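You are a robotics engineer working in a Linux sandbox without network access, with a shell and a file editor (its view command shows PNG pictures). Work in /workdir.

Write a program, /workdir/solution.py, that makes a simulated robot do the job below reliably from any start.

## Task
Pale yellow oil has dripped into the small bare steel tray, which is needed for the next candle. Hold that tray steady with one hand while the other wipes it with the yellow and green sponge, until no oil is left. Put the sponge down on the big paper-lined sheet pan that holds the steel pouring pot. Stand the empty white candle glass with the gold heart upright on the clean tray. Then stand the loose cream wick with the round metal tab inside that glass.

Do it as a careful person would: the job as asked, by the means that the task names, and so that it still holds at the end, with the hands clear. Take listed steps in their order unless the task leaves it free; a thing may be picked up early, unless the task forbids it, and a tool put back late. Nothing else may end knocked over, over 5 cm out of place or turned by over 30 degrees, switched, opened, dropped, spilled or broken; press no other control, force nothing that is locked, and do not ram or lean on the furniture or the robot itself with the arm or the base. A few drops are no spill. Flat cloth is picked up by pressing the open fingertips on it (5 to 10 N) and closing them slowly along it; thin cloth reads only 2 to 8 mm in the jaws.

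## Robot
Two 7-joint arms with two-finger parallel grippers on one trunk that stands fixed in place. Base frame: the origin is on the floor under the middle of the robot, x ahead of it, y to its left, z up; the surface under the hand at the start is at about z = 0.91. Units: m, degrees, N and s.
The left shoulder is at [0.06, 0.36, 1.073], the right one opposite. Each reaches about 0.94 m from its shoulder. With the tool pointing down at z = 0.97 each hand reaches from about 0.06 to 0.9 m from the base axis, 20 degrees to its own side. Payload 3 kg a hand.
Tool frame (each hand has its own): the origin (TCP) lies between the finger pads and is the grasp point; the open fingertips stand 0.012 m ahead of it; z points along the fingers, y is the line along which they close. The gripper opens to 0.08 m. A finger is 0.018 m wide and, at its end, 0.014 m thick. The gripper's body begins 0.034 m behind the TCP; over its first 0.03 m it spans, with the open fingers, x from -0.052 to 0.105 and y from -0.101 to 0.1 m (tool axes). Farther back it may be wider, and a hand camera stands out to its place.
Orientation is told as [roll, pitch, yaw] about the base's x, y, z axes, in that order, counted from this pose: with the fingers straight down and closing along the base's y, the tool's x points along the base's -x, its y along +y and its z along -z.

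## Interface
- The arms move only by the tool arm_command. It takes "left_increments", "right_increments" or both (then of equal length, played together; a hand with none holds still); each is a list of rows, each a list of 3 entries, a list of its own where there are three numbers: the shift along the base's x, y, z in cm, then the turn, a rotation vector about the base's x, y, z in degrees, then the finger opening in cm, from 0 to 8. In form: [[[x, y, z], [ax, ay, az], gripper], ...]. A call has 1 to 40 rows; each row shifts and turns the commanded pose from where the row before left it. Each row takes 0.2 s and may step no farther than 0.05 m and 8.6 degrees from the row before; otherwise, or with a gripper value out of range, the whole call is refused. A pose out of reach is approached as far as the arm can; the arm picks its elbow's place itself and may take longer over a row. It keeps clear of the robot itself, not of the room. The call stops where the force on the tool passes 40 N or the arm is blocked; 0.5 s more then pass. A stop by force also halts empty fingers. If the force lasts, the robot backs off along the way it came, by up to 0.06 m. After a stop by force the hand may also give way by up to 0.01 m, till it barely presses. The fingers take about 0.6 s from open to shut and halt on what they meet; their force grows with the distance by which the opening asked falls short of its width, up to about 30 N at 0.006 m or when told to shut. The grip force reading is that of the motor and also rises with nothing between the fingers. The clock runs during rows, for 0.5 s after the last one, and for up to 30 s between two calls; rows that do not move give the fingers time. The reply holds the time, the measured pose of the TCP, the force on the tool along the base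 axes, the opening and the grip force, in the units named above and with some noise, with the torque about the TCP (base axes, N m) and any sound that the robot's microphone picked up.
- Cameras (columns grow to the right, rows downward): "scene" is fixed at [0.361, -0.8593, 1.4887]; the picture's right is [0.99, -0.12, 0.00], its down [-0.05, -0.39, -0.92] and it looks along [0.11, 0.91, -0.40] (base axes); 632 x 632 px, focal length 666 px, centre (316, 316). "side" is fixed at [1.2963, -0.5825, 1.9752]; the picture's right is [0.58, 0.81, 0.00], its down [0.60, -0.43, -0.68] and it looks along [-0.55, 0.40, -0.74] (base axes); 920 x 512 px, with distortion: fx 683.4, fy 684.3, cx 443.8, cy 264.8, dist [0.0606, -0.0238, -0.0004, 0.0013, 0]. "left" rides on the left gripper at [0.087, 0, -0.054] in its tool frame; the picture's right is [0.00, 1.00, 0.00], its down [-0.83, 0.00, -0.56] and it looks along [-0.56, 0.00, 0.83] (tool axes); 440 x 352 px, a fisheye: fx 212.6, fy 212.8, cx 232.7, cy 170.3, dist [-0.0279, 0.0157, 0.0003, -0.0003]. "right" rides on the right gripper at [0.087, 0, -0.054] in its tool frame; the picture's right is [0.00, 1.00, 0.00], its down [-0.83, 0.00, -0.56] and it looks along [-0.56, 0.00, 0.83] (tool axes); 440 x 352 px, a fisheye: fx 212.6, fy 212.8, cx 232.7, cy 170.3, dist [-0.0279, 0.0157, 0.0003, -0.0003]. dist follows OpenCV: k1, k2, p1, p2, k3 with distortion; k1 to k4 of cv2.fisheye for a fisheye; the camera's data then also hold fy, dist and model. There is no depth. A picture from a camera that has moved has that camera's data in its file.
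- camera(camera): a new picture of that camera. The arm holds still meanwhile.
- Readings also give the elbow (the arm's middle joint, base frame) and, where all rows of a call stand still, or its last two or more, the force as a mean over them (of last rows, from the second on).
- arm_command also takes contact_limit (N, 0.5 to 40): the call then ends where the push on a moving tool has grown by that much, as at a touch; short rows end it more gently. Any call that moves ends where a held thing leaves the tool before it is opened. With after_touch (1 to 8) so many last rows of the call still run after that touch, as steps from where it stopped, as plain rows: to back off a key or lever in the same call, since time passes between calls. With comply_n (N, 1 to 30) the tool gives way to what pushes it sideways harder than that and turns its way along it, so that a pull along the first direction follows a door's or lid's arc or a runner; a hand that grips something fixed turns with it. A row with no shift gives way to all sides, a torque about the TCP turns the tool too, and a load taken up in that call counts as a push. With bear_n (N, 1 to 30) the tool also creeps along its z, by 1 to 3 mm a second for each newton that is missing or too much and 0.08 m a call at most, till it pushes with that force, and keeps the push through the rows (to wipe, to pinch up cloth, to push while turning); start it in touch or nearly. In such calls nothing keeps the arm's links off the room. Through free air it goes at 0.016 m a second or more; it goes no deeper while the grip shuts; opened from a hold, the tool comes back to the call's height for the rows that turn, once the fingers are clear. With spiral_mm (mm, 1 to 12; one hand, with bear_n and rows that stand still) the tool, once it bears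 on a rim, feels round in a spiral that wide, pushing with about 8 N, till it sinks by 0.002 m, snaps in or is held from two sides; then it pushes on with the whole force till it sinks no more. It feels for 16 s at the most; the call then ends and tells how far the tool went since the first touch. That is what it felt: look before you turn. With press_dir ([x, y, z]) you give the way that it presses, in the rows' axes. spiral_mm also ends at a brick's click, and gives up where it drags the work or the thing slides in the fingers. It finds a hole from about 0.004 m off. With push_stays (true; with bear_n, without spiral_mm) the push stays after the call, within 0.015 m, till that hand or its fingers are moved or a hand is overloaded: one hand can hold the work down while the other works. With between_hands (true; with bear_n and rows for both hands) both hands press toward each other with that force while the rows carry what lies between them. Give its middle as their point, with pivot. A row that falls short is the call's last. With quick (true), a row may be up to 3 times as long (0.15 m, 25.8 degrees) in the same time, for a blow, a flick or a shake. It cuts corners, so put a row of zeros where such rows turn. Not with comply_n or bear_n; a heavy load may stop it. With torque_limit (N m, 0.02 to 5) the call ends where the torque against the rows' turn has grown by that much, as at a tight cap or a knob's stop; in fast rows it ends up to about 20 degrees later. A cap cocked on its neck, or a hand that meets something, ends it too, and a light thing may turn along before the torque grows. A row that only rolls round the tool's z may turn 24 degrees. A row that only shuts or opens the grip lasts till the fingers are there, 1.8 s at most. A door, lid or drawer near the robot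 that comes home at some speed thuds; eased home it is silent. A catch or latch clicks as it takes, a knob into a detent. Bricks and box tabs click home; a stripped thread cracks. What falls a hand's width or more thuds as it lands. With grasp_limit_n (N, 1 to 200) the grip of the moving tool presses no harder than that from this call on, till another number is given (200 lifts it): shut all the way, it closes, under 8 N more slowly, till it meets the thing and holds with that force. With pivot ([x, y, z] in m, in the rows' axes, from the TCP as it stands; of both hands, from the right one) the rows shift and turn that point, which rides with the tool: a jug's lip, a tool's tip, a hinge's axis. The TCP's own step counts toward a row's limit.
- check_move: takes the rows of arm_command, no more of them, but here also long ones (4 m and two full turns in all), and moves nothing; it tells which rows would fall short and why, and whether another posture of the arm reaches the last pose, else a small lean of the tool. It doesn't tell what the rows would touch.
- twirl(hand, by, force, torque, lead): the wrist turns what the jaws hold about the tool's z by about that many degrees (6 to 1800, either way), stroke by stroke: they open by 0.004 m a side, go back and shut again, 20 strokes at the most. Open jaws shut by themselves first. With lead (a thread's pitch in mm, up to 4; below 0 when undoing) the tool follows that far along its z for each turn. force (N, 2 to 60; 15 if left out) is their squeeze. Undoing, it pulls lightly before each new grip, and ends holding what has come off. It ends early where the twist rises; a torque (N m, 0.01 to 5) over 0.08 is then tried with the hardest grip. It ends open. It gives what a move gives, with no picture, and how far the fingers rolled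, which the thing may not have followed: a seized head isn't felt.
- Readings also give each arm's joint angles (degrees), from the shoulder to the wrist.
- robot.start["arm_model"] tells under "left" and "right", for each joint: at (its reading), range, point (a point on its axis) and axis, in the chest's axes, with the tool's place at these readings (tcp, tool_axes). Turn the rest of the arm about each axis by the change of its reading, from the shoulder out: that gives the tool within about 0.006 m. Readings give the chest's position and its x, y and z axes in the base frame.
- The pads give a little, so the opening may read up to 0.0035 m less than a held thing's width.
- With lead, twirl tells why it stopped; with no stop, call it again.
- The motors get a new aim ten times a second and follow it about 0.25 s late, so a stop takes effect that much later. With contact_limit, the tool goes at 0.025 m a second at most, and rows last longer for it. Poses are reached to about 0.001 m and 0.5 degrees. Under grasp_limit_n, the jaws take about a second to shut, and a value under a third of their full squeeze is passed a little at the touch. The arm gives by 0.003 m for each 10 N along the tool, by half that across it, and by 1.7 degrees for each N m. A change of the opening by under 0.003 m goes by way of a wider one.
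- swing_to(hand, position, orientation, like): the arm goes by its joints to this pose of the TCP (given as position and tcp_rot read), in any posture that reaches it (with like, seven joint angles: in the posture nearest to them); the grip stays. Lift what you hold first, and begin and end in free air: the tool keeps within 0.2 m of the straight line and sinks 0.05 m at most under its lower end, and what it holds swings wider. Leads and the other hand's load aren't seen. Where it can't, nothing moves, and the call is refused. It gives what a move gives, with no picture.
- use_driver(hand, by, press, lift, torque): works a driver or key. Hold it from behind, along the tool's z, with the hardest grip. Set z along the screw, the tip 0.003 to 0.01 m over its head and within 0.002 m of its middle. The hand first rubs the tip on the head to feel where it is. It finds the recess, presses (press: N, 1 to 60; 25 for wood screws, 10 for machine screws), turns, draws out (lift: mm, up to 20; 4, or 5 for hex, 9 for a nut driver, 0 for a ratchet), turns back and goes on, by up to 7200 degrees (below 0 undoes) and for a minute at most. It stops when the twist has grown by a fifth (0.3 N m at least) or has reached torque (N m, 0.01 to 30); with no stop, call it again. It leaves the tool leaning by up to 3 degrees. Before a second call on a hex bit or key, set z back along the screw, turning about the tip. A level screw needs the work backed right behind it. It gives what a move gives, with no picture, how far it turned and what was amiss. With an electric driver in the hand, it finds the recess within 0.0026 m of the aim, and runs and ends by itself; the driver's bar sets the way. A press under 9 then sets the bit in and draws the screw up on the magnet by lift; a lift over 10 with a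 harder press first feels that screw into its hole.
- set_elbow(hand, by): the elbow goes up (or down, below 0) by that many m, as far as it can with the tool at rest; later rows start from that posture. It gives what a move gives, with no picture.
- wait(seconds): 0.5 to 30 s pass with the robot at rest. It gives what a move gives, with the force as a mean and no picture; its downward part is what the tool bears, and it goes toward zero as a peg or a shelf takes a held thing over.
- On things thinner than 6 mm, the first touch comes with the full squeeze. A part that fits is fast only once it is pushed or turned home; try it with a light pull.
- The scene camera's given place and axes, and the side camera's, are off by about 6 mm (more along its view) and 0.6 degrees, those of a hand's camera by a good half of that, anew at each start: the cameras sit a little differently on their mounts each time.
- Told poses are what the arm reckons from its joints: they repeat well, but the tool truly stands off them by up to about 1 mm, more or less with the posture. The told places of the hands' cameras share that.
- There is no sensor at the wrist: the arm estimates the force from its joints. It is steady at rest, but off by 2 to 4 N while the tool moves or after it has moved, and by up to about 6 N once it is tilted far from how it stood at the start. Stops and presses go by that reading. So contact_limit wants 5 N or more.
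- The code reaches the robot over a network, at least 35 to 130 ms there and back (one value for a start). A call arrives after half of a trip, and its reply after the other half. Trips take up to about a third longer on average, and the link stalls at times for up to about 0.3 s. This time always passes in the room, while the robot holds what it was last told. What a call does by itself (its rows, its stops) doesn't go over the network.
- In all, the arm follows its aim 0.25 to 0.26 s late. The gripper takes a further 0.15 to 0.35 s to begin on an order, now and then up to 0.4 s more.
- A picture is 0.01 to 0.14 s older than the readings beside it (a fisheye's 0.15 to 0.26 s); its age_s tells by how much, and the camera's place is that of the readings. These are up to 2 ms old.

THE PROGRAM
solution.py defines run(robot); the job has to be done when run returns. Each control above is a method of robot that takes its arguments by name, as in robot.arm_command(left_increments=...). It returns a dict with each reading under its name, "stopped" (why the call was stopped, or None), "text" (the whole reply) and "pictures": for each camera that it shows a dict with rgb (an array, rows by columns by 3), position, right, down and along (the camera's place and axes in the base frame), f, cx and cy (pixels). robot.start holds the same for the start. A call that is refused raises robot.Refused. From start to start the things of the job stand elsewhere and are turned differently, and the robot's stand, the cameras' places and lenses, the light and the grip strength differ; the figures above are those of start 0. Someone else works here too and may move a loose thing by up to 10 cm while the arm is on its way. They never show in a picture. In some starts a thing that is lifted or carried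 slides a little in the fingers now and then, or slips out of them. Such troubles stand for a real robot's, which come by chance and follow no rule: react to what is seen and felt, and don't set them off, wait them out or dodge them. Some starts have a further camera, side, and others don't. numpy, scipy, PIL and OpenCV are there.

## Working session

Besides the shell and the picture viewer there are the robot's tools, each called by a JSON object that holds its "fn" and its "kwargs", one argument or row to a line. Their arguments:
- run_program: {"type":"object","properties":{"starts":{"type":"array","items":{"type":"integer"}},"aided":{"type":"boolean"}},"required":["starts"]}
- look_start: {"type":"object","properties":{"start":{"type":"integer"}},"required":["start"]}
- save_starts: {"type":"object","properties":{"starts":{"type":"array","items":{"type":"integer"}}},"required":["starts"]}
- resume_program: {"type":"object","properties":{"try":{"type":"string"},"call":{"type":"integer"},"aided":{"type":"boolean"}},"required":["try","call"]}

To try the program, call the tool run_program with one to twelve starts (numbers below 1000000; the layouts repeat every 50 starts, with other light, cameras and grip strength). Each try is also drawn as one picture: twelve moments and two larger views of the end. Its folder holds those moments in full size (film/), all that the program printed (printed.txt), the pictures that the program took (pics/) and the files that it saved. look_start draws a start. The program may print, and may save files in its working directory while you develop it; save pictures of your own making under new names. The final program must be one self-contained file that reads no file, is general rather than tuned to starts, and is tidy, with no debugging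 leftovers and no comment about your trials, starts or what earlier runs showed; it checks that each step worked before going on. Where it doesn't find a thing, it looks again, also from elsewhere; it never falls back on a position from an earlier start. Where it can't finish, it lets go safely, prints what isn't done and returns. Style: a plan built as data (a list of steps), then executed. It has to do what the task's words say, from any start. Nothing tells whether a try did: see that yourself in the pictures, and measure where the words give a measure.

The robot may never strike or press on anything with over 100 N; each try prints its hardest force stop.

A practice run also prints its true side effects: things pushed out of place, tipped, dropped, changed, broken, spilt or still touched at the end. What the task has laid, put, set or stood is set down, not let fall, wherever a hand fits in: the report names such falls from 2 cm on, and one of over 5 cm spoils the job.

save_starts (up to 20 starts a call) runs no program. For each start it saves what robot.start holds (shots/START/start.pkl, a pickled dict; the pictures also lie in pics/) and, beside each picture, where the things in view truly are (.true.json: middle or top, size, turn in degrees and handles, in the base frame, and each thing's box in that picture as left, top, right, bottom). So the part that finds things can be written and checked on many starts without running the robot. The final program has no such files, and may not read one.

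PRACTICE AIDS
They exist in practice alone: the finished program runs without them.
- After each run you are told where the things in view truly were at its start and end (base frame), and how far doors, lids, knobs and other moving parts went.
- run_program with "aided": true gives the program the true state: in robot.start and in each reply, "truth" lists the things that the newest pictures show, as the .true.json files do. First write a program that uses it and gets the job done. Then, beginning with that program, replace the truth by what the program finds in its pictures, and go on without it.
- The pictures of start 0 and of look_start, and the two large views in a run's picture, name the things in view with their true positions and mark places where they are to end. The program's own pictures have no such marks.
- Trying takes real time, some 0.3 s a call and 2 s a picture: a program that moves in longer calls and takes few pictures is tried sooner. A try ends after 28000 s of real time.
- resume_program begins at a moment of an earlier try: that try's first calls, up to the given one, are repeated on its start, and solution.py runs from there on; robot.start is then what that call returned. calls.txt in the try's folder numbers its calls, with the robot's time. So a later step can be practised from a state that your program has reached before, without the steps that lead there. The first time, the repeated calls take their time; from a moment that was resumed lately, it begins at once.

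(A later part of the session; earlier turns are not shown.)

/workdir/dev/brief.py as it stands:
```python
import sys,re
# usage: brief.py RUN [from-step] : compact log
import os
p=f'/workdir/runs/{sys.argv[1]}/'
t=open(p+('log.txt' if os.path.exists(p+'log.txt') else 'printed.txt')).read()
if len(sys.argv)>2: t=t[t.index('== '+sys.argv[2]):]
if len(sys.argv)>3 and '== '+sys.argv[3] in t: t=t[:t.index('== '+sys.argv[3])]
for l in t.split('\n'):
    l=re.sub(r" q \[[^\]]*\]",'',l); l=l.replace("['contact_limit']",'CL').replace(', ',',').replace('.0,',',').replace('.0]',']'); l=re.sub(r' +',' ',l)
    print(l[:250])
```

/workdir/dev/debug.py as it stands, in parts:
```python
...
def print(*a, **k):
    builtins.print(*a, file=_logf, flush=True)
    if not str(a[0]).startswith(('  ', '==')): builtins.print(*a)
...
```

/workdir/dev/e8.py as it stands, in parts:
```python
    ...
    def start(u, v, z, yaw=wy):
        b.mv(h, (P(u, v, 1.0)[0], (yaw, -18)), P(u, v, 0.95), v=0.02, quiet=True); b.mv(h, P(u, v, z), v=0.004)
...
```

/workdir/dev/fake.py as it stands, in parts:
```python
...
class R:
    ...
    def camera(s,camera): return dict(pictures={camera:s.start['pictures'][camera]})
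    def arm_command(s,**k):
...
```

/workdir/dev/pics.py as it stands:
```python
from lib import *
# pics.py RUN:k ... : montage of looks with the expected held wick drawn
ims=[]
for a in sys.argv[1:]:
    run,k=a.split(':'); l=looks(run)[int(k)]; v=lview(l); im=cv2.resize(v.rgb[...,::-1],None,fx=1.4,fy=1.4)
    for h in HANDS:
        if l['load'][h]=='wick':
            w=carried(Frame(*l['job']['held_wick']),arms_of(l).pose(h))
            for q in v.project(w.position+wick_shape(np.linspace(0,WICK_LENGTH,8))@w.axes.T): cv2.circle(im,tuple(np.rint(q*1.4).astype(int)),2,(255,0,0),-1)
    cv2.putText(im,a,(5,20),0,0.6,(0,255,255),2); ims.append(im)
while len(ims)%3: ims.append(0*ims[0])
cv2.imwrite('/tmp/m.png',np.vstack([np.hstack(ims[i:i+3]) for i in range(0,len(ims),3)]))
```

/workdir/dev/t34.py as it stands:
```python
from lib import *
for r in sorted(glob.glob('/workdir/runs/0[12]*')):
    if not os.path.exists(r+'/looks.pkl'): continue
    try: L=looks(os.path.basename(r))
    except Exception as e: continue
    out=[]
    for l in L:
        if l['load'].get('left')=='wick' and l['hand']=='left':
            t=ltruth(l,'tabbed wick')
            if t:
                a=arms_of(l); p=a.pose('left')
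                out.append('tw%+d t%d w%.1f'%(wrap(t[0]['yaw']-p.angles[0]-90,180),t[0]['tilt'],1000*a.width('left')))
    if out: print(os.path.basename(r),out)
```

```bash
cd /workdir; for s in 70 7 74 0 2 3; do echo "#### $s"; awk '/== hand_wick_over t/{f=1} f' runs/035_start$s/log.txt | grep -E '^(==|  >|[a-z])' | grep -v find_glass | sed -e 's/ sp\[.*//' -e 's/ ca\[.*//' -e 's/ tr\[.*//'| cut -c1-200; done; cd dev; python t34.py | tail -6
```

```text
#### 70
== hand_wick_over t=99.1
  > refit_wick [17, 18] z[0.123, 0.773, 0.622] fit [0.42, 0.39, -3.4, -6.55, 0.52, -2.2, 5.25]  T[([0.487, -0.076, 1.087], 52)]
== hang_wick_over_glass t=111.9
  > refit_wick [19] z[-0.003, 0.013, 1.0] fit [0.48, -2.2, 0.57, -6.0, -0.81, 0.77, 0.47]  T[([0.406, 0.152, 1.105], 1)]
  > refit_wick [20] z[0.03, -0.005, 1.0] fit [0.35, 1.43, 2.28, -7.06, 2.12, 0.09, -0.83]  T[([0.406, 0.152, 1.105], 1)]
== stand_wick_in_glass t=120.3
  > refit_wick [21] z[-0.01, -0.012, 1.0] fit [0.54, -2.93, -3.07, -2.72, -0.13, -1.34, 0.3]  T[([0.412, 0.148, 1.026], 2)]
== check_wick_in_glass t=140.5
  > find_wick_in_glass [22, 23] None fit [0.3, 0.25] 
stand the wick in the glass: the wick isn't seen standing in the glass
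== take_wick_out_of_glass t=145.0
  > find_wick_in_glass [24, 25] None fit [0.3, 0.25] 
== take_wick t=150.7
  > find_lying_wick [26] None fit [0.38, 0.37, 0.34, 0.31, 0.28, 0.26] 
  > find_lying_wick [27] None fit [0.42, 0.39, 0.39, 0.38, 0.32, 0.31] 
  > find_lying_wick [28] None fit [0.29, 0.29, 0.29, 0.29, 0.29, 0.24] 
  > find_lying_wick [29] None fit [0.41, 0.38, 0.36, 0.36, 0.31, 0.3] 
  > find_lying_wick [30] None fit [0.4, 0.38, 0.38, 0.33, 0.32, 0.23] 
  > find_lying_wick [31] None fit [0.33, 0.33, 0.33, 0.33, 0.31, 0.3] 
  > find_lying_wick [32] None fit [0.37, 0.36, 0.36, 0.33, 0.31, 0.25] 
  > find_lying_wick [33] None fit [0.25, 0.25, 0.21, 0.2, 0.18, 0.1] 
  > find_lying_wick [34] None fit [0.35, 0.27, 0.25, 0.21, 0.2, 0.17] 
  > find_lying_wick [35] None fit [0.28, 0.25, 0.25, 0.19, 0.17, 0.16] 
stand the wick in the glass: the wick can't be seen
== take_wick_out_of_glass t=182.9
  > find_wick_in_glass [36, 37] None fit [0.28, 0.23] 
== take_wick t=188.6
  > find_lying_wick [38] None fit [0.37, 0.32, 0.31, 0.3, 0.3, 0.27] 
  > find_lying_wick [39] None fit [0.44, 0.44, 0.37, 0.35, 0.31, 0.3] 
  > find_lying_wick [40] None fit [0.45, 0.44, 0.43, 0.42, 0.4, 0.26] 
  > find_lying_wick [41] None fit [0.38, 0.36, 0.32, 0.31, 0.28, 0.28] 
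  > find_lying_wick [42] None fit [0.43, 0.42, 0.4, 0.28, 0.24, 0.22] 
  > find_lying_wick [43] None fit [0.4, 0.39, 0.33, 0.31, 0.26, 0.15] 
  > find_lying_wick [44] None fit [0.35, 0.32, 0.29, 0.28, 0.26, 0.25] 
  > find_lying_wick [45] None fit [0.22, 0.22, 0.19, 0.18, 0.18, 0.18] 
  > find_lying_wick [46] None fit [0.36, 0.3, 0.3, 0.24, 0.23, 0.16] 
  > find_lying_wick [47] None fit [0.29, 0.27, 0.27, 0.26, 0.14, 0.13] 
stand the wick in the glass: the wick can't be seen
== take_wick_out_of_glass t=223.3
  > find_wick_in_glass [48, 49] tab[0.408, 0.1376, 0.928] z[0.0, 0.0, 1.0] x[0.72, 0.7, 0.0] mid[0.4108, 0.1404, 1.0035] fit [0.3, 0.24] 
== take_wick t=240.2
== hand_wick_over t=240.2
== hang_wick_over_glass t=240.2
  > refit_wick [50] z[-0.006, -0.006, 1.0] fit [0.41, -1.62, -0.0, -4.76, 0.0, -0.33, 0.4]  T[([0.411, 0.145, 1.102], 1)]
  > refit_wick [51] z[-0.016, -0.0, 1.0] fit [0.4, -2.06, 3.45, 0.2, -0.7, -0.0, 5.93]  T[([0.411, 0.145, 1.102], 1)]
== stand_wick_in_glass t=249.0
  > refit_wick [52] z[0.003, 0.009, 1.0] fit [0.58, -1.73, 1.72, -5.48, 0.04, 0.44, 0.04]  T[([0.408, 0.148, 1.023], 2)]
== check_wick_in_glass t=269.1
  > find_wick_in_glass [53, 54] tab[0.4033, 0.1414, 0.928] z[0.0, 0.0, 1.0] x[0.6, 0.8, 0.0] mid[0.4057, 0.1446, 1.0035] fit [0.32, 0.22] 
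== put_back t=273.9
== clear_hands t=273.9
#### 7
== hand_wick_over t=100.6
  > refit_wick [16, 17] z[0.144, 0.773, 0.618] fit [0.42, -4.69, -1.01, -3.56, 0.07, -0.64, -0.69]  T[([0.486, -0.079, 1.085], 52)]
== hang_wick_over_glass t=114.0
  > refit_wick [18] z[-0.009, 0.009, 1.0] fit [0.52, -4.26, -0.63, -1.97, -0.87, 0.33, 0.36]  T[([0.476, 0.203, 1.101], 1)]
  > refit_wick [19] z[-0.013, 0.012, 1.0] fit [0.36, 1.24, 0.99, 2.85, -0.15, -0.01, -1.72]  T[([0.476, 0.203, 1.101], 1)]
== stand_wick_in_glass t=122.6
  > refit_wick [20] z[-0.004, 0.006, 1.0] fit [0.56, -3.86, -0.48, -5.46, -0.23, 0.25, 0.15]  T[([0.477, 0.195, 1.021], 1)]
== check_wick_in_glass t=142.8
  > find_wick_in_glass [21, 22] tab[0.4925, 0.2309, 0.931] z[-0.3, -0.72, 0.63] x[0.31, 0.56, 0.77] mid[0.4713, 0.179, 0.9818] fit [0.25, 0.59] 
stand the wick in the glass: the wick isn't seen standing in the glass
== take_wick_out_of_glass t=147.6
  > find_wick_in_glass [23, 24] tab[0.4929, 0.2313, 0.931] z[-0.29, -0.72, 0.63] x[0.29, 0.56, 0.78] mid[0.4721, 0.1789, 0.9813] fit [0.22, 0.62] 
== take_wick t=164.9
== hand_wick_over t=164.9
== hang_wick_over_glass t=164.9
  > refit_wick [25] z[0.007, 0.019, 1.0] fit [0.51, -2.9, 1.07, -4.61, -0.41, 0.91, -0.15]  T[([0.482, 0.214, 1.099], 1)]
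  > refit_wick [26] z[0.003, 0.021, 1.0] fit [0.43, 2.34, 3.32, 1.36, -0.25, 0.02, 3.92]  T[([0.482, 0.214, 1.099], 1)]
== stand_wick_in_glass t=174.0
  > refit_wick [27] z[-0.002, 0.005, 1.0] fit [0.56, -2.95, 1.24, -6.65, 0.07, 0.16, 0.04]  T[([0.479, 0.209, 1.02], 1)]
== check_wick_in_glass t=194.3
  > find_wick_in_glass [28, 29] tab[0.4777, 0.2009, 0.928] z[0.0, 0.0, 1.0] x[0.27, 0.96, 0.0] mid[0.4788, 0.2048, 1.0035] fit [0.5, 0.25] 
== put_back t=199.3
== clear_hands t=199.3
#### 74
== hand_wick_over t=101.0
  > refit_wick [16, 17] z[0.139, 0.772, 0.62] fit [0.42, -0.35, -2.95, 0.54, 0.31, -0.98, 5.05]  T[([0.485, -0.08, 1.084], 52)]
== hang_wick_over_glass t=113.9
  > refit_wick [18] z[-0.034, 0.017, 0.999] fit [0.52, 0.88, -0.5, -0.05, -2.29, 0.3, -1.35]  T[([0.52, 0.166, 1.098], 1)]
  > refit_wick [19] z[-0.002, 0.005, 1.0] fit [0.52, 1.66, -2.31, -2.64, -0.02, 0.02, 0.25]  T[([0.518, 0.152, 1.099], 2)]
  > refit_wick [20] z[0.001, 0.003, 1.0] fit [0.4, -0.73, 1.15, -0.71, 0.29, 0.02, -6.08]  T[([0.518, 0.152, 1.099], 2)]
== stand_wick_in_glass t=124.2
  > refit_wick [21] z[0.004, 0.009, 1.0] fit [0.58, 1.47, -1.66, -3.0, -0.13, 0.36, 0.18]  T[([0.518, 0.154, 1.02], 2)]
== check_wick_in_glass t=144.1
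  > find_wick_in_glass [22, 23] tab[0.5221, 0.1493, 0.928] z[0.0, 0.0, 1.0] x[0.36, 0.93, 0.0] mid[0.5236, 0.1531, 1.0035] fit [0.5, 0.26] 
== put_back t=148.7
== clear_hands t=148.7
#### 0
== hand_wick_over t=100.1
  > refit_wick [16, 17] z[0.127, 0.794, 0.595] fit [0.46, -0.9, -2.97, -1.96, -1.15, -1.83, -2.3]  T[([0.486, -0.078, 1.084], 54)]
== hang_wick_over_glass t=113.4
  > refit_wick [18] z[-0.016, -0.005, 1.0] fit [0.52, -0.07, 0.1, -0.38, -0.55, -0.81, 1.01]  T[([0.414, 0.15, 1.099], 1)]
  > refit_wick [19] z[-0.014, -0.007, 1.0] fit [0.41, 2.88, -0.04, 1.63, 0.14, 0.01, -8.46]  T[([0.414, 0.151, 1.099], 1)]
== stand_wick_in_glass t=122.7
  > refit_wick [20] z[-0.002, -0.002, 1.0] fit [0.57, 0.01, -0.68, -0.32, -0.02, -0.04, 0.28]  T[([0.416, 0.144, 1.022], 2)]
== check_wick_in_glass t=143.8
  > find_wick_in_glass [21, 22] tab[0.4142, 0.1401, 0.928] z[0.0, 0.0, 1.0] x[0.55, 0.83, 0.0] mid[0.4164, 0.1434, 1.0035] fit [0.54, 0.27] 
== put_back t=148.5
== clear_hands t=148.5
#### 2
== hand_wick_over t=93.7
  > refit_wick [16, 17] z[0.137, 0.78, 0.611] fit [0.46, -0.46, -0.06, -1.63, -0.5, -1.18, -0.35]  T[([0.486, -0.078, 1.086], 52)]
== hang_wick_over_glass t=106.3
  > refit_wick [18] z[0.025, 0.015, 1.0] fit [0.52, 1.53, -0.51, -4.76, 0.46, 1.29, 0.56]  T[([0.428, 0.088, 1.102], 1)]
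  > refit_wick [19] z[0.016, 0.022, 1.0] fit [0.42, 3.34, -1.8, 3.04, -0.7, -0.05, -7.95]  T[([0.428, 0.088, 1.101], 1)]
== stand_wick_in_glass t=114.9
  > refit_wick [20] z[-0.008, -0.01, 1.0] fit [0.54, 2.11, -0.99, -5.45, -0.17, -0.7, -0.2]  T[([0.429, 0.089, 1.023], 1)]
== check_wick_in_glass t=135.2
  > find_wick_in_glass [21, 22] tab[0.4255, 0.0874, 0.928] z[0.0, 0.0, 1.0] x[0.63, 0.78, 0.0] mid[0.428, 0.0905, 1.0035] fit [0.49, 0.27] 
== put_back t=139.5
== clear_hands t=139.5
#### 3
== hand_wick_over t=104.3
  > refit_wick [16, 17] z[0.138, 0.783, 0.607] fit [0.45, 2.02, -2.49, 0.87, -0.5, -0.91, 0.24]  T[([0.487, -0.076, 1.086], 53)]
== hang_wick_over_glass t=117.2
  > refit_wick [18] z[0.004, -0.001, 1.0] fit [0.48, 1.88, -5.03, 1.59, 0.34, -0.21, -0.27]  T[([0.456, 0.13, 1.104], 1)]
  > refit_wick [19] z[0.017, -0.01, 1.0] fit [0.31, 1.83, -3.46, -3.43, 0.87, -0.13, -3.87]  T[([0.457, 0.131, 1.104], 1)]
== stand_wick_in_glass t=126.0
  > refit_wick [20] z[-0.003, 0.001, 1.0] fit [0.5, 2.68, -7.42, 0.74, -0.42, 0.23, -0.11]  T[([0.466, 0.131, 1.024], 2)]
== check_wick_in_glass t=146.7
  > find_wick_in_glass [21, 22] tab[0.4676, 0.1262, 0.928] z[0.0, 0.0, 1.0] x[0.52, 0.86, 0.0] mid[0.4697, 0.1296, 1.0035] fit [0.57, 0.3] 
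== put_back t=151.3
== clear_hands t=151.3
020_start11 ['tw+0 t1 w1.6', 'tw+1 t1 w1.6']
020_start12 ['tw+3 t1 w1.7', 'tw+3 t1 w1.7']
020_start13 ['tw-5 t1 w1.8', 'tw-5 t1 w1.8', 'tw-5 t1 w1.8']
020_start14 ['tw+5 t1 w1.7', 'tw+4 t1 w1.7']
020_start15 ['tw+2 t2 w1.6', 'tw+3 t3 w1.6']
020_start16 ['tw+1 t1 w1.8', 'tw+1 t1 w1.8']
```

```bash
cd /workdir/dev && python pics.py 035_start70:22 035_start70:23 035_start70:21 035_start7:20 035_start7:21 035_start7:22; cd ..; python dev/brief.py 035_start7 stand_wick check_wick | cut -c1-150 | head -9;  grep -n '12[4-8].. s' runs/035_start7/calls.txt
```

```text
== stand_wick_in_glass t=122.6 sp[0.699,-0.092,0.929] y0.945 t tr[0.472,0.196,0.915] y-173.0 t0 gl[0.476,0.196,0.957] y-70.0 t0 wi[0.476,0.203,1.101] 
 124.3 l n5 [0.478,0.1972,1.0807] [-22,1,11] e0.7 F [0.6,-0.9,-0.9] w 0.0014 33.1 
 > refit_wick [20] z[-0.004,0.006,1] fit [0.56,-3.86,-0.48,-5.46,-0.23,0.25,0.15] T[([0.477,0.195,1.021],1)]
 > find_glass [20] [0.4763,0.1913] fit [0.85,-0.26] 
 125.5 l n1 [0.4757,0.1904,1.0755] [-22,1,15] e0.5 F [2,-0.6,0.8] w 0.0014 32.7 
 127.3 l n8 [0.4755,0.1897,1.0619] [-22,1,15] e14.7 F [0.4,2.1,-1.1] w 0.0014 33.2 CL stopped in row 6 (left hand): touch,as far along as the tool got
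 128.0 l n1 [0.4758,0.1895,1.063] [-22,1,15] e0.4 F [0.1,1.7,-0.3] w 0.0018 33.4 
 129.3 l n0 [0.4758,0.1894,1.063] [-22,1,15] e0.1 F [-0.2,0.9,-1] w 0.005 0.2 
 130.6 l n0 [0.4757,0.1894,1.0631] [-22,1,15] e0.1 F [1.1,0.8,-1] w 0.0086 0.1 
78:78 124.3 s arm_command
79:79 124.4 s camera
80:80 125.5 s arm_command
81:81 127.3 s arm_command
82:82 128.0 s arm_command
```

View /tmp/m.png

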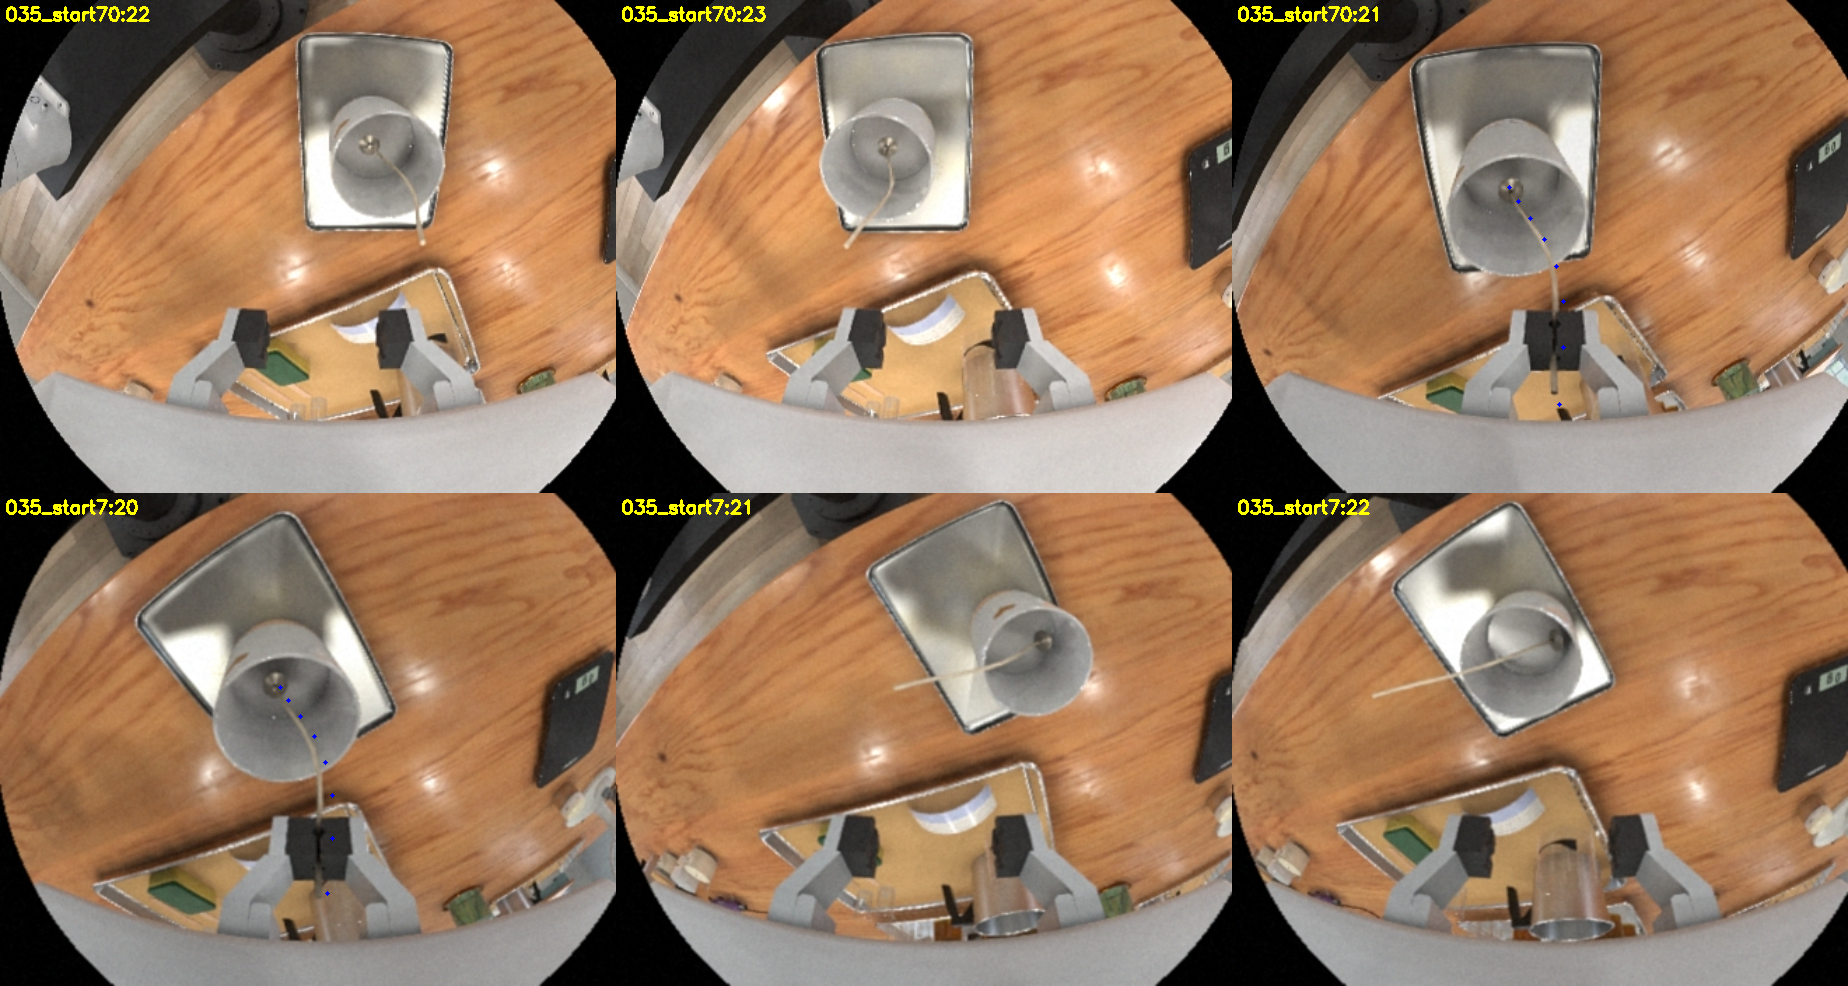

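```bash
cd /workdir; grep '^==' runs/035_start7/log.txt | sed -e 's/sp\[[^g]*gl/gl/' | tail -14 | cut -c1-170; python dev/brief.py 035_start7 stand_wick take_wick_out | cut -c1-120 | sed -n 8,24p; cat > solution.py <<'E'
import numpy as np
def run(robot):
    def show(tag):
        r = robot.camera(camera='left')
        w = [t for t in r.get('truth') or r['pictures']['left'].get('truth') or [] if t['name'] in ('tabbed wick', 'candle glass') and 'centre' in t and t['centre'][0] < 0.6]
        print(tag, [[v for k, v in t.items() if k in ('centre', 'tilt', 'yaw')] for t in w])
        return w
    show('held')
    for k, o in enumerate(np.arange(0.0055, 0.044, 0.0037)):
        r = robot.arm_command(left_increments=[[[0, 0, 0], [0, 0, 0], 100 * o]])
        if k < 7 or k == 10: show('%.4f' % o)
E
```

```text
== take_wick_out_of_glass t=91.2 gl[0.476, 0.196, 0.957] y-70.0 t0 wi[0.799, -0.027, 0.918] y-91.0 t93 gl[0.768, 0.143, 0.956] y-91.0 t0
== take_wick t=91.2 gl[0.476, 0.196, 0.957] y-70.0 t0 wi[0.799, -0.027, 0.918] y-91.0 t93 gl[0.768, 0.143, 0.956] y-91.0 t0
== hand_wick_over t=100.6 gl[0.476, 0.196, 0.957] y-70.0 t0 wi[0.799, -0.025, 0.967] y-90.0 t93 gl[0.768, 0.143, 0.956] y-91.0 t0
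== hang_wick_over_glass t=114.0 gl[0.476, 0.196, 0.957] y-70.0 t0 wi[0.488, -0.079, 1.085] y-13.0 t52 gl[0.768, 0.143, 0.956] y-91.0 t0
== stand_wick_in_glass t=122.6 gl[0.476, 0.196, 0.957] y-70.0 t0 wi[0.476, 0.203, 1.101] y68.0 t1 gl[0.768, 0.143, 0.956] y-91.0 t0
== check_wick_in_glass t=142.8 gl[0.484, 0.216, 0.957] y-71.0 t0 wi[0.473, 0.184, 0.986] y68.0 t52 gl[0.768, 0.143, 0.956] y-91.0 t0
== take_wick_out_of_glass t=147.6 gl[0.484, 0.216, 0.957] y-71.0 t0 wi[0.473, 0.184, 0.986] y68.0 t52 gl[0.768, 0.143, 0.956] y-91.0 t0
== take_wick t=164.9 gl[0.482, 0.209, 0.957] y-71.0 t0 wi[0.471, 0.181, 1.105] y67.0 t50 gl[0.768, 0.143, 0.956] y-91.0 t0
== hand_wick_over t=164.9 gl[0.482, 0.209, 0.957] y-71.0 t0 wi[0.471, 0.181, 1.105] y67.0 t50 gl[0.768, 0.143, 0.956] y-91.0 t0
== hang_wick_over_glass t=164.9 gl[0.482, 0.209, 0.957] y-71.0 t0 wi[0.471, 0.181, 1.105] y67.0 t50 gl[0.768, 0.143, 0.956] y-91.0 t0
== stand_wick_in_glass t=174.0 gl[0.482, 0.209, 0.957] y-71.0 t0 wi[0.482, 0.214, 1.099] y73.0 t1 gl[0.768, 0.143, 0.956] y-91.0 t0
== check_wick_in_glass t=194.3 gl[0.482, 0.209, 0.957] y-71.0 t0 wi[0.481, 0.21, 1.005] y72.0 t0 gl[0.768, 0.143, 0.956] y-91.0 t0
== put_back t=199.3 gl[0.482, 0.209, 0.957] y-71.0 t0 wi[0.481, 0.21, 1.005] y72.0 t0 gl[0.768, 0.143, 0.956] y-91.0 t0
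== clear_hands t=199.3 gl[0.482, 0.209, 0.957] y-71.0 t0 wi[0.481, 0.21, 1.005] y72.0 t0 gl[0.768, 0.143, 0.956] y-91.0 t0
 129.3 l n0 [0.4758,0.1894,1.063] [-22,1,15] e0.1 F [-0.2,0.9,-1] w 0.005 0.2 
 130.6 l n0 [0.4757,0.1894,1.0631] [-22,1,15] e0.1 F [1.1,0.8,-1] w 0.0086 0.1 
 131.5 l n0 [0.4757,0.1894,1.0631] [-22,1,15] e0.0 F [1.1,1.3,-1.1] w 0.0126 0.1 
 132.7 l n0 [0.4757,0.1894,1.0631] [-22,1,15] e0.0 F [1.1,1.3,-1.5] w 0.0166 0.1 
 133.9 l n0 [0.4757,0.1894,1.0631] [-22,1,15] e0.0 F [1.4,1.1,-1.9] w 0.0205 0.0 
 135.2 l n0 [0.4757,0.1894,1.0631] [-22,1,15] e0.0 F [1.4,1.3,-1.5] w 0.0234 0.2 
 136.3 l n0 [0.4757,0.1894,1.0631] [-22,1,15] e0.0 F [1.1,1.8,-1] w 0.0274 0.0 
 137.6 l n0 [0.4757,0.1894,1.0631] [-22,1,15] e0.0 F [1.3,2,-1.4] w 0.0317 0.1 
 138.9 l n0 [0.4757,0.1894,1.0631] [-22,1,15] e0.0 F [1.2,2.2,-1.3] w 0.0356 0.1 
 140.2 l n0 [0.4757,0.1894,1.0631] [-22,1,15] e0.0 F [0.9,2.2,-1.2] w 0.0385 0.1 
 141.4 l n0 [0.4757,0.1894,1.0631] [-22,1,15] e0.0 F [0.9,2.4,-1.1] w 0.0425 0.2 
 142.8 l n4 [0.4713,0.1775,1.1114] [-22,1,15] e0.5 F [1.1,1.4,-1.2] w 0.0425 0.0 
== check_wick_in_glass t=142.8 sp[0.699,-0.092,0.929] y0.945 t tr[0.472,0.196,0.915] y-173.0 t0 gl[0.484,0.216,0.957] y-
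 146.1 l n2 [0.4737,0.1439,1.1253] [-22,-0,0] e0.5 F [2.3,0.7,-0.1] w 0.0425 0.1 
 146.1 r n13 [0.3793,-0.5006,1.2206] [45,0,0] e1.1 F [-0.2,-0.2,0.5] w 0.0799 0.1 
 147.6 l n3 [0.5073,0.2279,1.1248] [-22,0,0] e0.6 F [1.1,-0.5,0.4] w 0.0425 0.1 
 147.6 r n1 [0.3805,-0.4997,1.2194] [45,0,0] e0.8 F [0.4,-1.3,1] w 0.0799 0.0 
```

{"fn": "resume_program", "kwargs": {
  "try": "035_start7",
  "call": 82,
  "aided": true
}}

```text
start 7: the program ran to its end; ended at 142 s after 20 calls; force stops 0; side effects: wick a1 is still touched; picture: runs/036_start7/film.png
truly, at the start (base frame, m): sponge middle [0.41, -0.086, 0.926]; drip tray middle [0.472, 0.196, 0.915], turned -173.0 degrees; front sheet pan top [0.785, -0.024, 0.912], turned -91.0 degrees; candle glass middle [0.766, 0.041, 0.956], turned -91.0 degrees; drip tray top [0.472, 0.193, 0.912], turned -173.0 degrees; tabbed wick middle [0.799, -0.027, 0.918], turned -91.0 degrees; stirring stick middle [0.79, -0.194, 0.914], turned -3.0 degrees; stirring stick middle [0.788, -0.143, 0.914], turned -2.0 degrees
truly, at the end (base frame, m): sponge middle [0.699, -0.092, 0.929]; drip tray middle [0.472, 0.196, 0.915], turned -173.0 degrees; front sheet pan top [0.785, -0.024, 0.912], turned -91.0 degrees; candle glass middle [0.484, 0.217, 0.957], turned -71.0 degrees; drip tray top [0.472, 0.193, 0.912], turned -173.0 degrees; tabbed wick middle [0.482, 0.206, 1.001], turned 68.0 degrees; curled label strip middle [0.682, 0.081, 0.927], turned -91.0 degrees; candle glass middle [0.768, 0.143, 0.956], turned -91.0 degrees; sheet pan middle [0.785, -0.024, 0.923], turned -91.0 degrees; stirring stick middle [0.788, -0.142, 0.914], turned -2.0 degrees; parchment liner middle [0.793,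 -0.024, 0.914], its own corners [[0.64, 0.187, 0.913], [0.635, -0.231, 0.913], [0.939, -0.213, 0.932], [0.943, 0.161, 0.93]], 100% lying open; stirring stick middle [0.79, -0.193, 0.914], turned -3.0 degrees; kitchen scale tare button middle [0.644, 0.515, 0.929], slid to -0.0 (shut 0.0, open 0.002); pouring pot middle [0.869, 0.08, 0.972], turned 89.0 degrees; beaker middle [0.884, -0.136, 0.947], turned 95.0 degrees
truly, parts that move: label drawer slides from 0 (shut) to 300 (open) mm: 0 at the start, 0 to 0 on the way, 0 at the end; kitchen scale tare button slides from 0 (shut) to 2 (open) mm: -0 at the start, -0 to -0 on the way, -0 at the end
held [[[0.476, 0.194, 0.957], -70.0, 0], [[0.48, 0.201, 1.01], 67.0, 13]]
0.0055 [[[0.48, 0.205, 0.957], -70.0, 0], [[0.483, 0.207, 1.014], 67.0, 21]]
0.0092 [[[0.481, 0.208, 0.957], -71.0, 0], [[0.484, 0.21, 1.008], 68.0, 22]]
0.0129 [[[0.481, 0.208, 0.957], -71.0, 0], [[0.485, 0.211, 1.007], 67.0, 21]]
0.0166 [[[0.481, 0.208, 0.957], -71.0, 0], [[0.485, 0.212, 1.007], 68.0, 20]]
0.0203 [[[0.481, 0.208, 0.957], -71.0, 0], [[0.485, 0.213, 1.007], 68.0, 19]]
0.0240 [[[0.481, 0.208, 0.957], -71.0, 0], [[0.486, 0.214, 1.007], 67.0, 19]]
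0.0277 [[[0.481, 0.208, 0.957], -71.0, 0], [[0.486, 0.215, 1.007], 67.0, 18]]
0.0425 [[[0.484, 0.217, 0.957], -71.0, 0], [[0.482, 0.206, 1.001], 68.0, 32]]
```

```bash
cd /workdir && python - <<'E'
import cv2,glob,numpy as np
fs=sorted(glob.glob('/workdir/runs/036_start7/pics/*left.png'))
fs=[fs[0],fs[1],fs[-1]]
cv2.imwrite('/tmp/m.png',np.hstack([cv2.resize(cv2.imread(f)[40:310,130:330],None,fx=3,fy=3,interpolation=cv2.INTER_CUBIC) for f in fs]))
E
```

```text
(no output)
```

View /tmp/m.png

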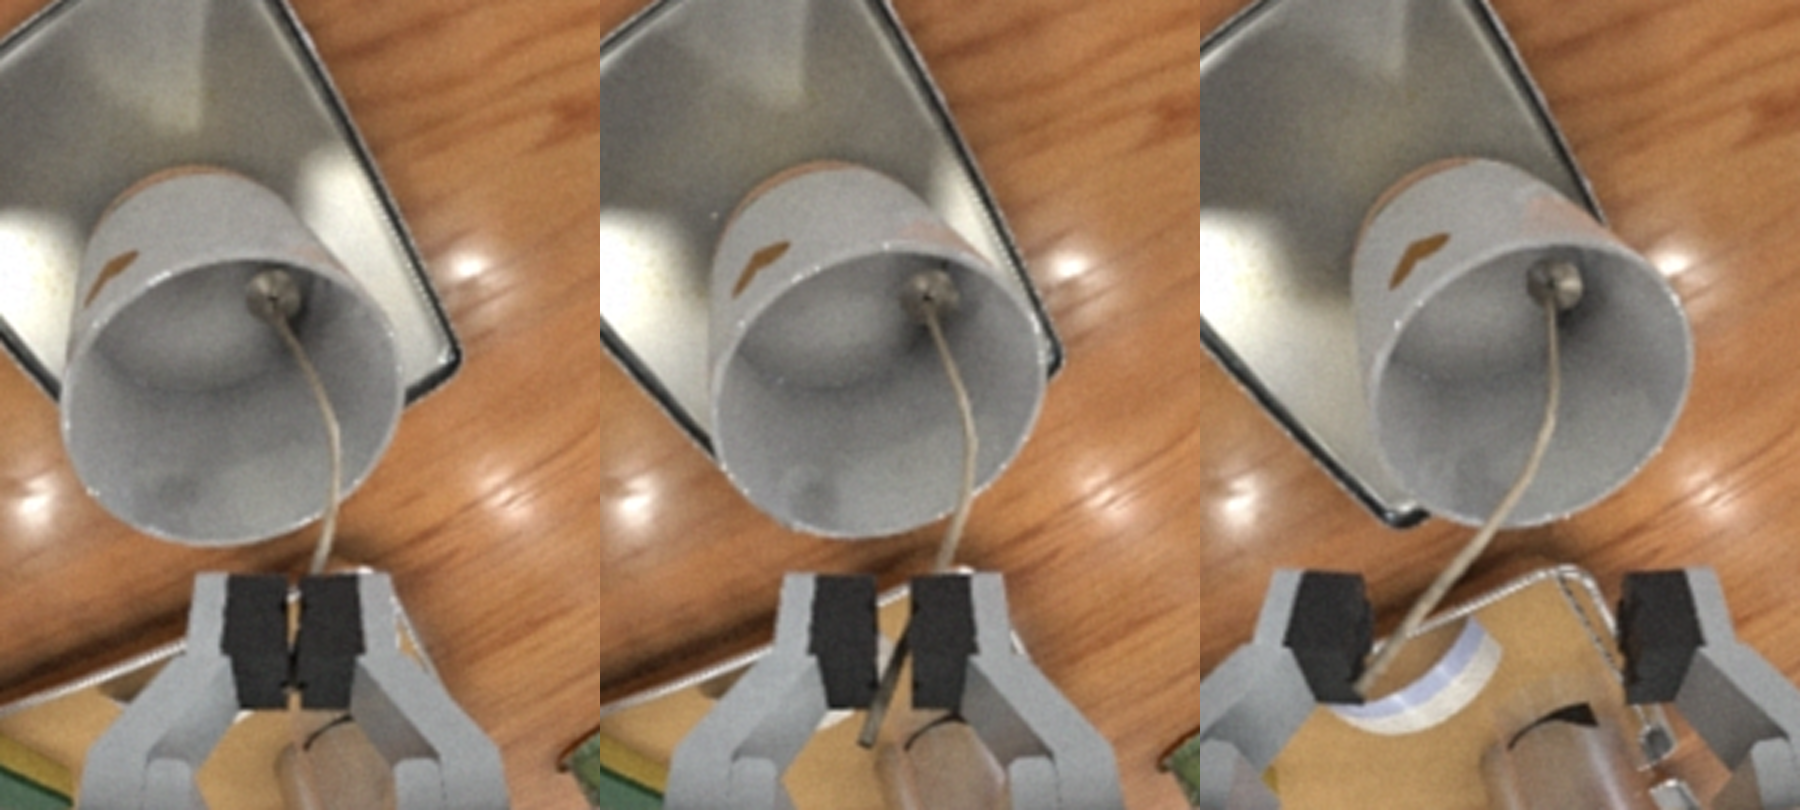

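```bash
cd /workdir && cat > solution.py <<'E'
import numpy as np
def run(robot):
    def show():
        r = robot.camera(camera='left')
        w = [t for t in r.get('truth') or r['pictures']['left'].get('truth') or [] if t['name'] in ('tabbed wick',)]
        return [[v for k, v in t.items() if k in ('centre', 'tilt', 'yaw')] for t in w]
    z0 = robot.start['left_position'][2]
    for mm, limit in [(1, 2), (1, 2), (1, 2.5), (1, 2.5), (1, 3), (1, 3), (0.7, 3), (0.7, 3), (1, 4), (1, 4), (1, 5), (1, 5), (2, 3), (2, 3), (4, 5), (4, 5)]:
        n = min(40, int(26 / mm))
        t0 = robot.wait(seconds=0.5)['time_s']
        r = robot.arm_command(left_increments=[[[0, 0, -mm / 10], [0, 0, 0], 0]] * n, contact_limit=limit)
        z = r['left_position'][2]
        print(mm, limit, 'dt %.1f' % (r['time_s'] - t0), 'z', z, r['left_wrist_force'], r['left_grip_width'], (r['stopped'] or '')[:18], show())
        up = 100 * (z0 - z) + 0.4
        robot.arm_command(left_increments=[[[0, 0, up], [0, 0, 0], 0], [[0, 0, 0], [0, 0, 0], 0]])
        robot.arm_command(left_increments=[[[0, 0, -0.4], [0, 0, 0], 0]])
E
```

```text
(no output)
```

{"fn": "resume_program", "kwargs": {
  "try": "035_start7",
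  "call": 80,
  "aided": true
}}

```text
start 7: the program ran to its end; ended at 226 s after 80 calls; force stops 0; side effects: wick a1 is still touched; picture: runs/037_start7/film.png
truly, at the start (base frame, m): sponge middle [0.41, -0.086, 0.926]; drip tray middle [0.472, 0.196, 0.915], turned -173.0 degrees; front sheet pan top [0.785, -0.024, 0.912], turned -91.0 degrees; candle glass middle [0.766, 0.041, 0.956], turned -91.0 degrees; drip tray top [0.472, 0.193, 0.912], turned -173.0 degrees; tabbed wick middle [0.799, -0.027, 0.918], turned -91.0 degrees; stirring stick middle [0.79, -0.194, 0.914], turned -3.0 degrees; stirring stick middle [0.788, -0.143, 0.914], turned -2.0 degrees
truly, at the end (base frame, m): sponge middle [0.699, -0.092, 0.929]; drip tray middle [0.472, 0.196, 0.915], turned -173.0 degrees; front sheet pan top [0.785, -0.024, 0.912], turned -91.0 degrees; candle glass middle [0.487, 0.226, 0.957], turned -69.0 degrees; drip tray top [0.472, 0.193, 0.912], turned -173.0 degrees; tabbed wick middle [0.486, 0.217, 1.023], turned 67.0 degrees; curled label strip middle [0.682, 0.081, 0.927], turned -91.0 degrees; candle glass middle [0.768, 0.143, 0.956], turned -91.0 degrees; sheet pan middle [0.785, -0.024, 0.923], turned -91.0 degrees; stirring stick middle [0.788, -0.142, 0.914], turned -2.0 degrees; parchment liner middle [0.793, -0.024, 0.914], its own corners [[0.64, 0.187, 0.913], [0.635, -0.231, 0.913], [0.939, -0.213, 0.932], [0.943, 0.161, 0.93]], 100% lying open; stirring stick middle [0.79, -0.193, 0.914], turned -3.0 degrees; kitchen scale tare button middle [0.644, 0.515, 0.929], slid to -0.0 (shut 0.0, open 0.002); pouring pot middle [0.869, 0.08, 0.972], turned 89.0 degrees; beaker middle [0.884, -0.136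, 0.947], turned 95.0 degrees
truly, parts that move: label drawer slides from 0 (shut) to 300 (open) mm: 0 at the start, 0 to 0 on the way, 0 at the end; kitchen scale tare button slides from 0 (shut) to 2 (open) mm: -0 at the start, -0 to -0 on the way, -0 at the end
1 2 dt 3.1 z 1.0643 [0.1, -0.2, -1.0] 0.0014 stopped in row 13  [[[0.476, 0.193, 1.005], 67.0, 4]]
1 2 dt 3.3 z 1.0641 [0.6, 1.6, 1.7] 0.0014 stopped in row 14  [[[0.476, 0.193, 1.005], 67.0, 4]]
1 2.5 dt 3.2 z 1.0639 [1.0, 1.4, 0.5] 0.0014 stopped in row 14  [[[0.477, 0.193, 1.005], 67.0, 4]]
1 2.5 dt 2.2 z 1.0701 [0.9, 2.2, -1.7] 0.0014 stopped in row 8 ( [[[0.476, 0.193, 1.011], 67.0, 4]]
1 3 dt 3.2 z 1.0642 [-0.4, 1.4, 0.4] 0.0014 stopped in row 13  [[[0.476, 0.193, 1.005], 67.0, 4]]
1 3 dt 3.3 z 1.0642 [0.4, 0.4, -0.1] 0.0014 stopped in row 14  [[[0.476, 0.193, 1.005], 67.0, 4]]
0.7 3 dt 4.3 z 1.0639 [-0.2, 2.6, -0.1] 0.0014 stopped in row 19  [[[0.476, 0.193, 1.005], 67.0, 4]]
0.7 3 dt 4.3 z 1.0643 [1.9, 1.8, 0.8] 0.0014 stopped in row 18  [[[0.476, 0.193, 1.005], 67.0, 4]]
1 4 dt 3.5 z 1.0637 [1.7, 0.7, 1.6] 0.0014 stopped in row 15  [[[0.477, 0.194, 1.005], 67.0, 4]]
1 4 dt 3.6 z 1.0626 [-0.2, 0.5, 0.2] 0.0014 stopped in row 15  [[[0.486, 0.216, 1.01], 67.0, 28]]
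1 5 dt 5.8 z 1.0504 [-0.4, 2.8, 1.5] 0.0014  [[[0.487, 0.217, 0.998], 67.0, 30]]
1 5 dt 5.7 z 1.0491 [-0.6, -0.3, 1.3] 0.0014  [[[0.487, 0.216, 0.997], 67.0, 30]]
2 3 dt 3.2 z 1.0499 [0.0, 0.6, 1.7] 0.0014  [[[0.486, 0.216, 0.997], 67.0, 29]]
2 3 dt 3.1 z 1.0498 [1.3, 2.3, 0.3] 0.0014  [[[0.487, 0.216, 0.997], 67.0, 29]]
4 5 dt 1.7 z 1.0507 [0.6, 0.9, -0.7] 0.0014  [[[0.487, 0.217, 0.998], 67.0, 29]]
4 5 dt 1.8 z 1.0521 [-0.4, -0.2, -1.1] 0.0014  [[[0.486, 0.217, 0.999], 67.0, 30]]
```

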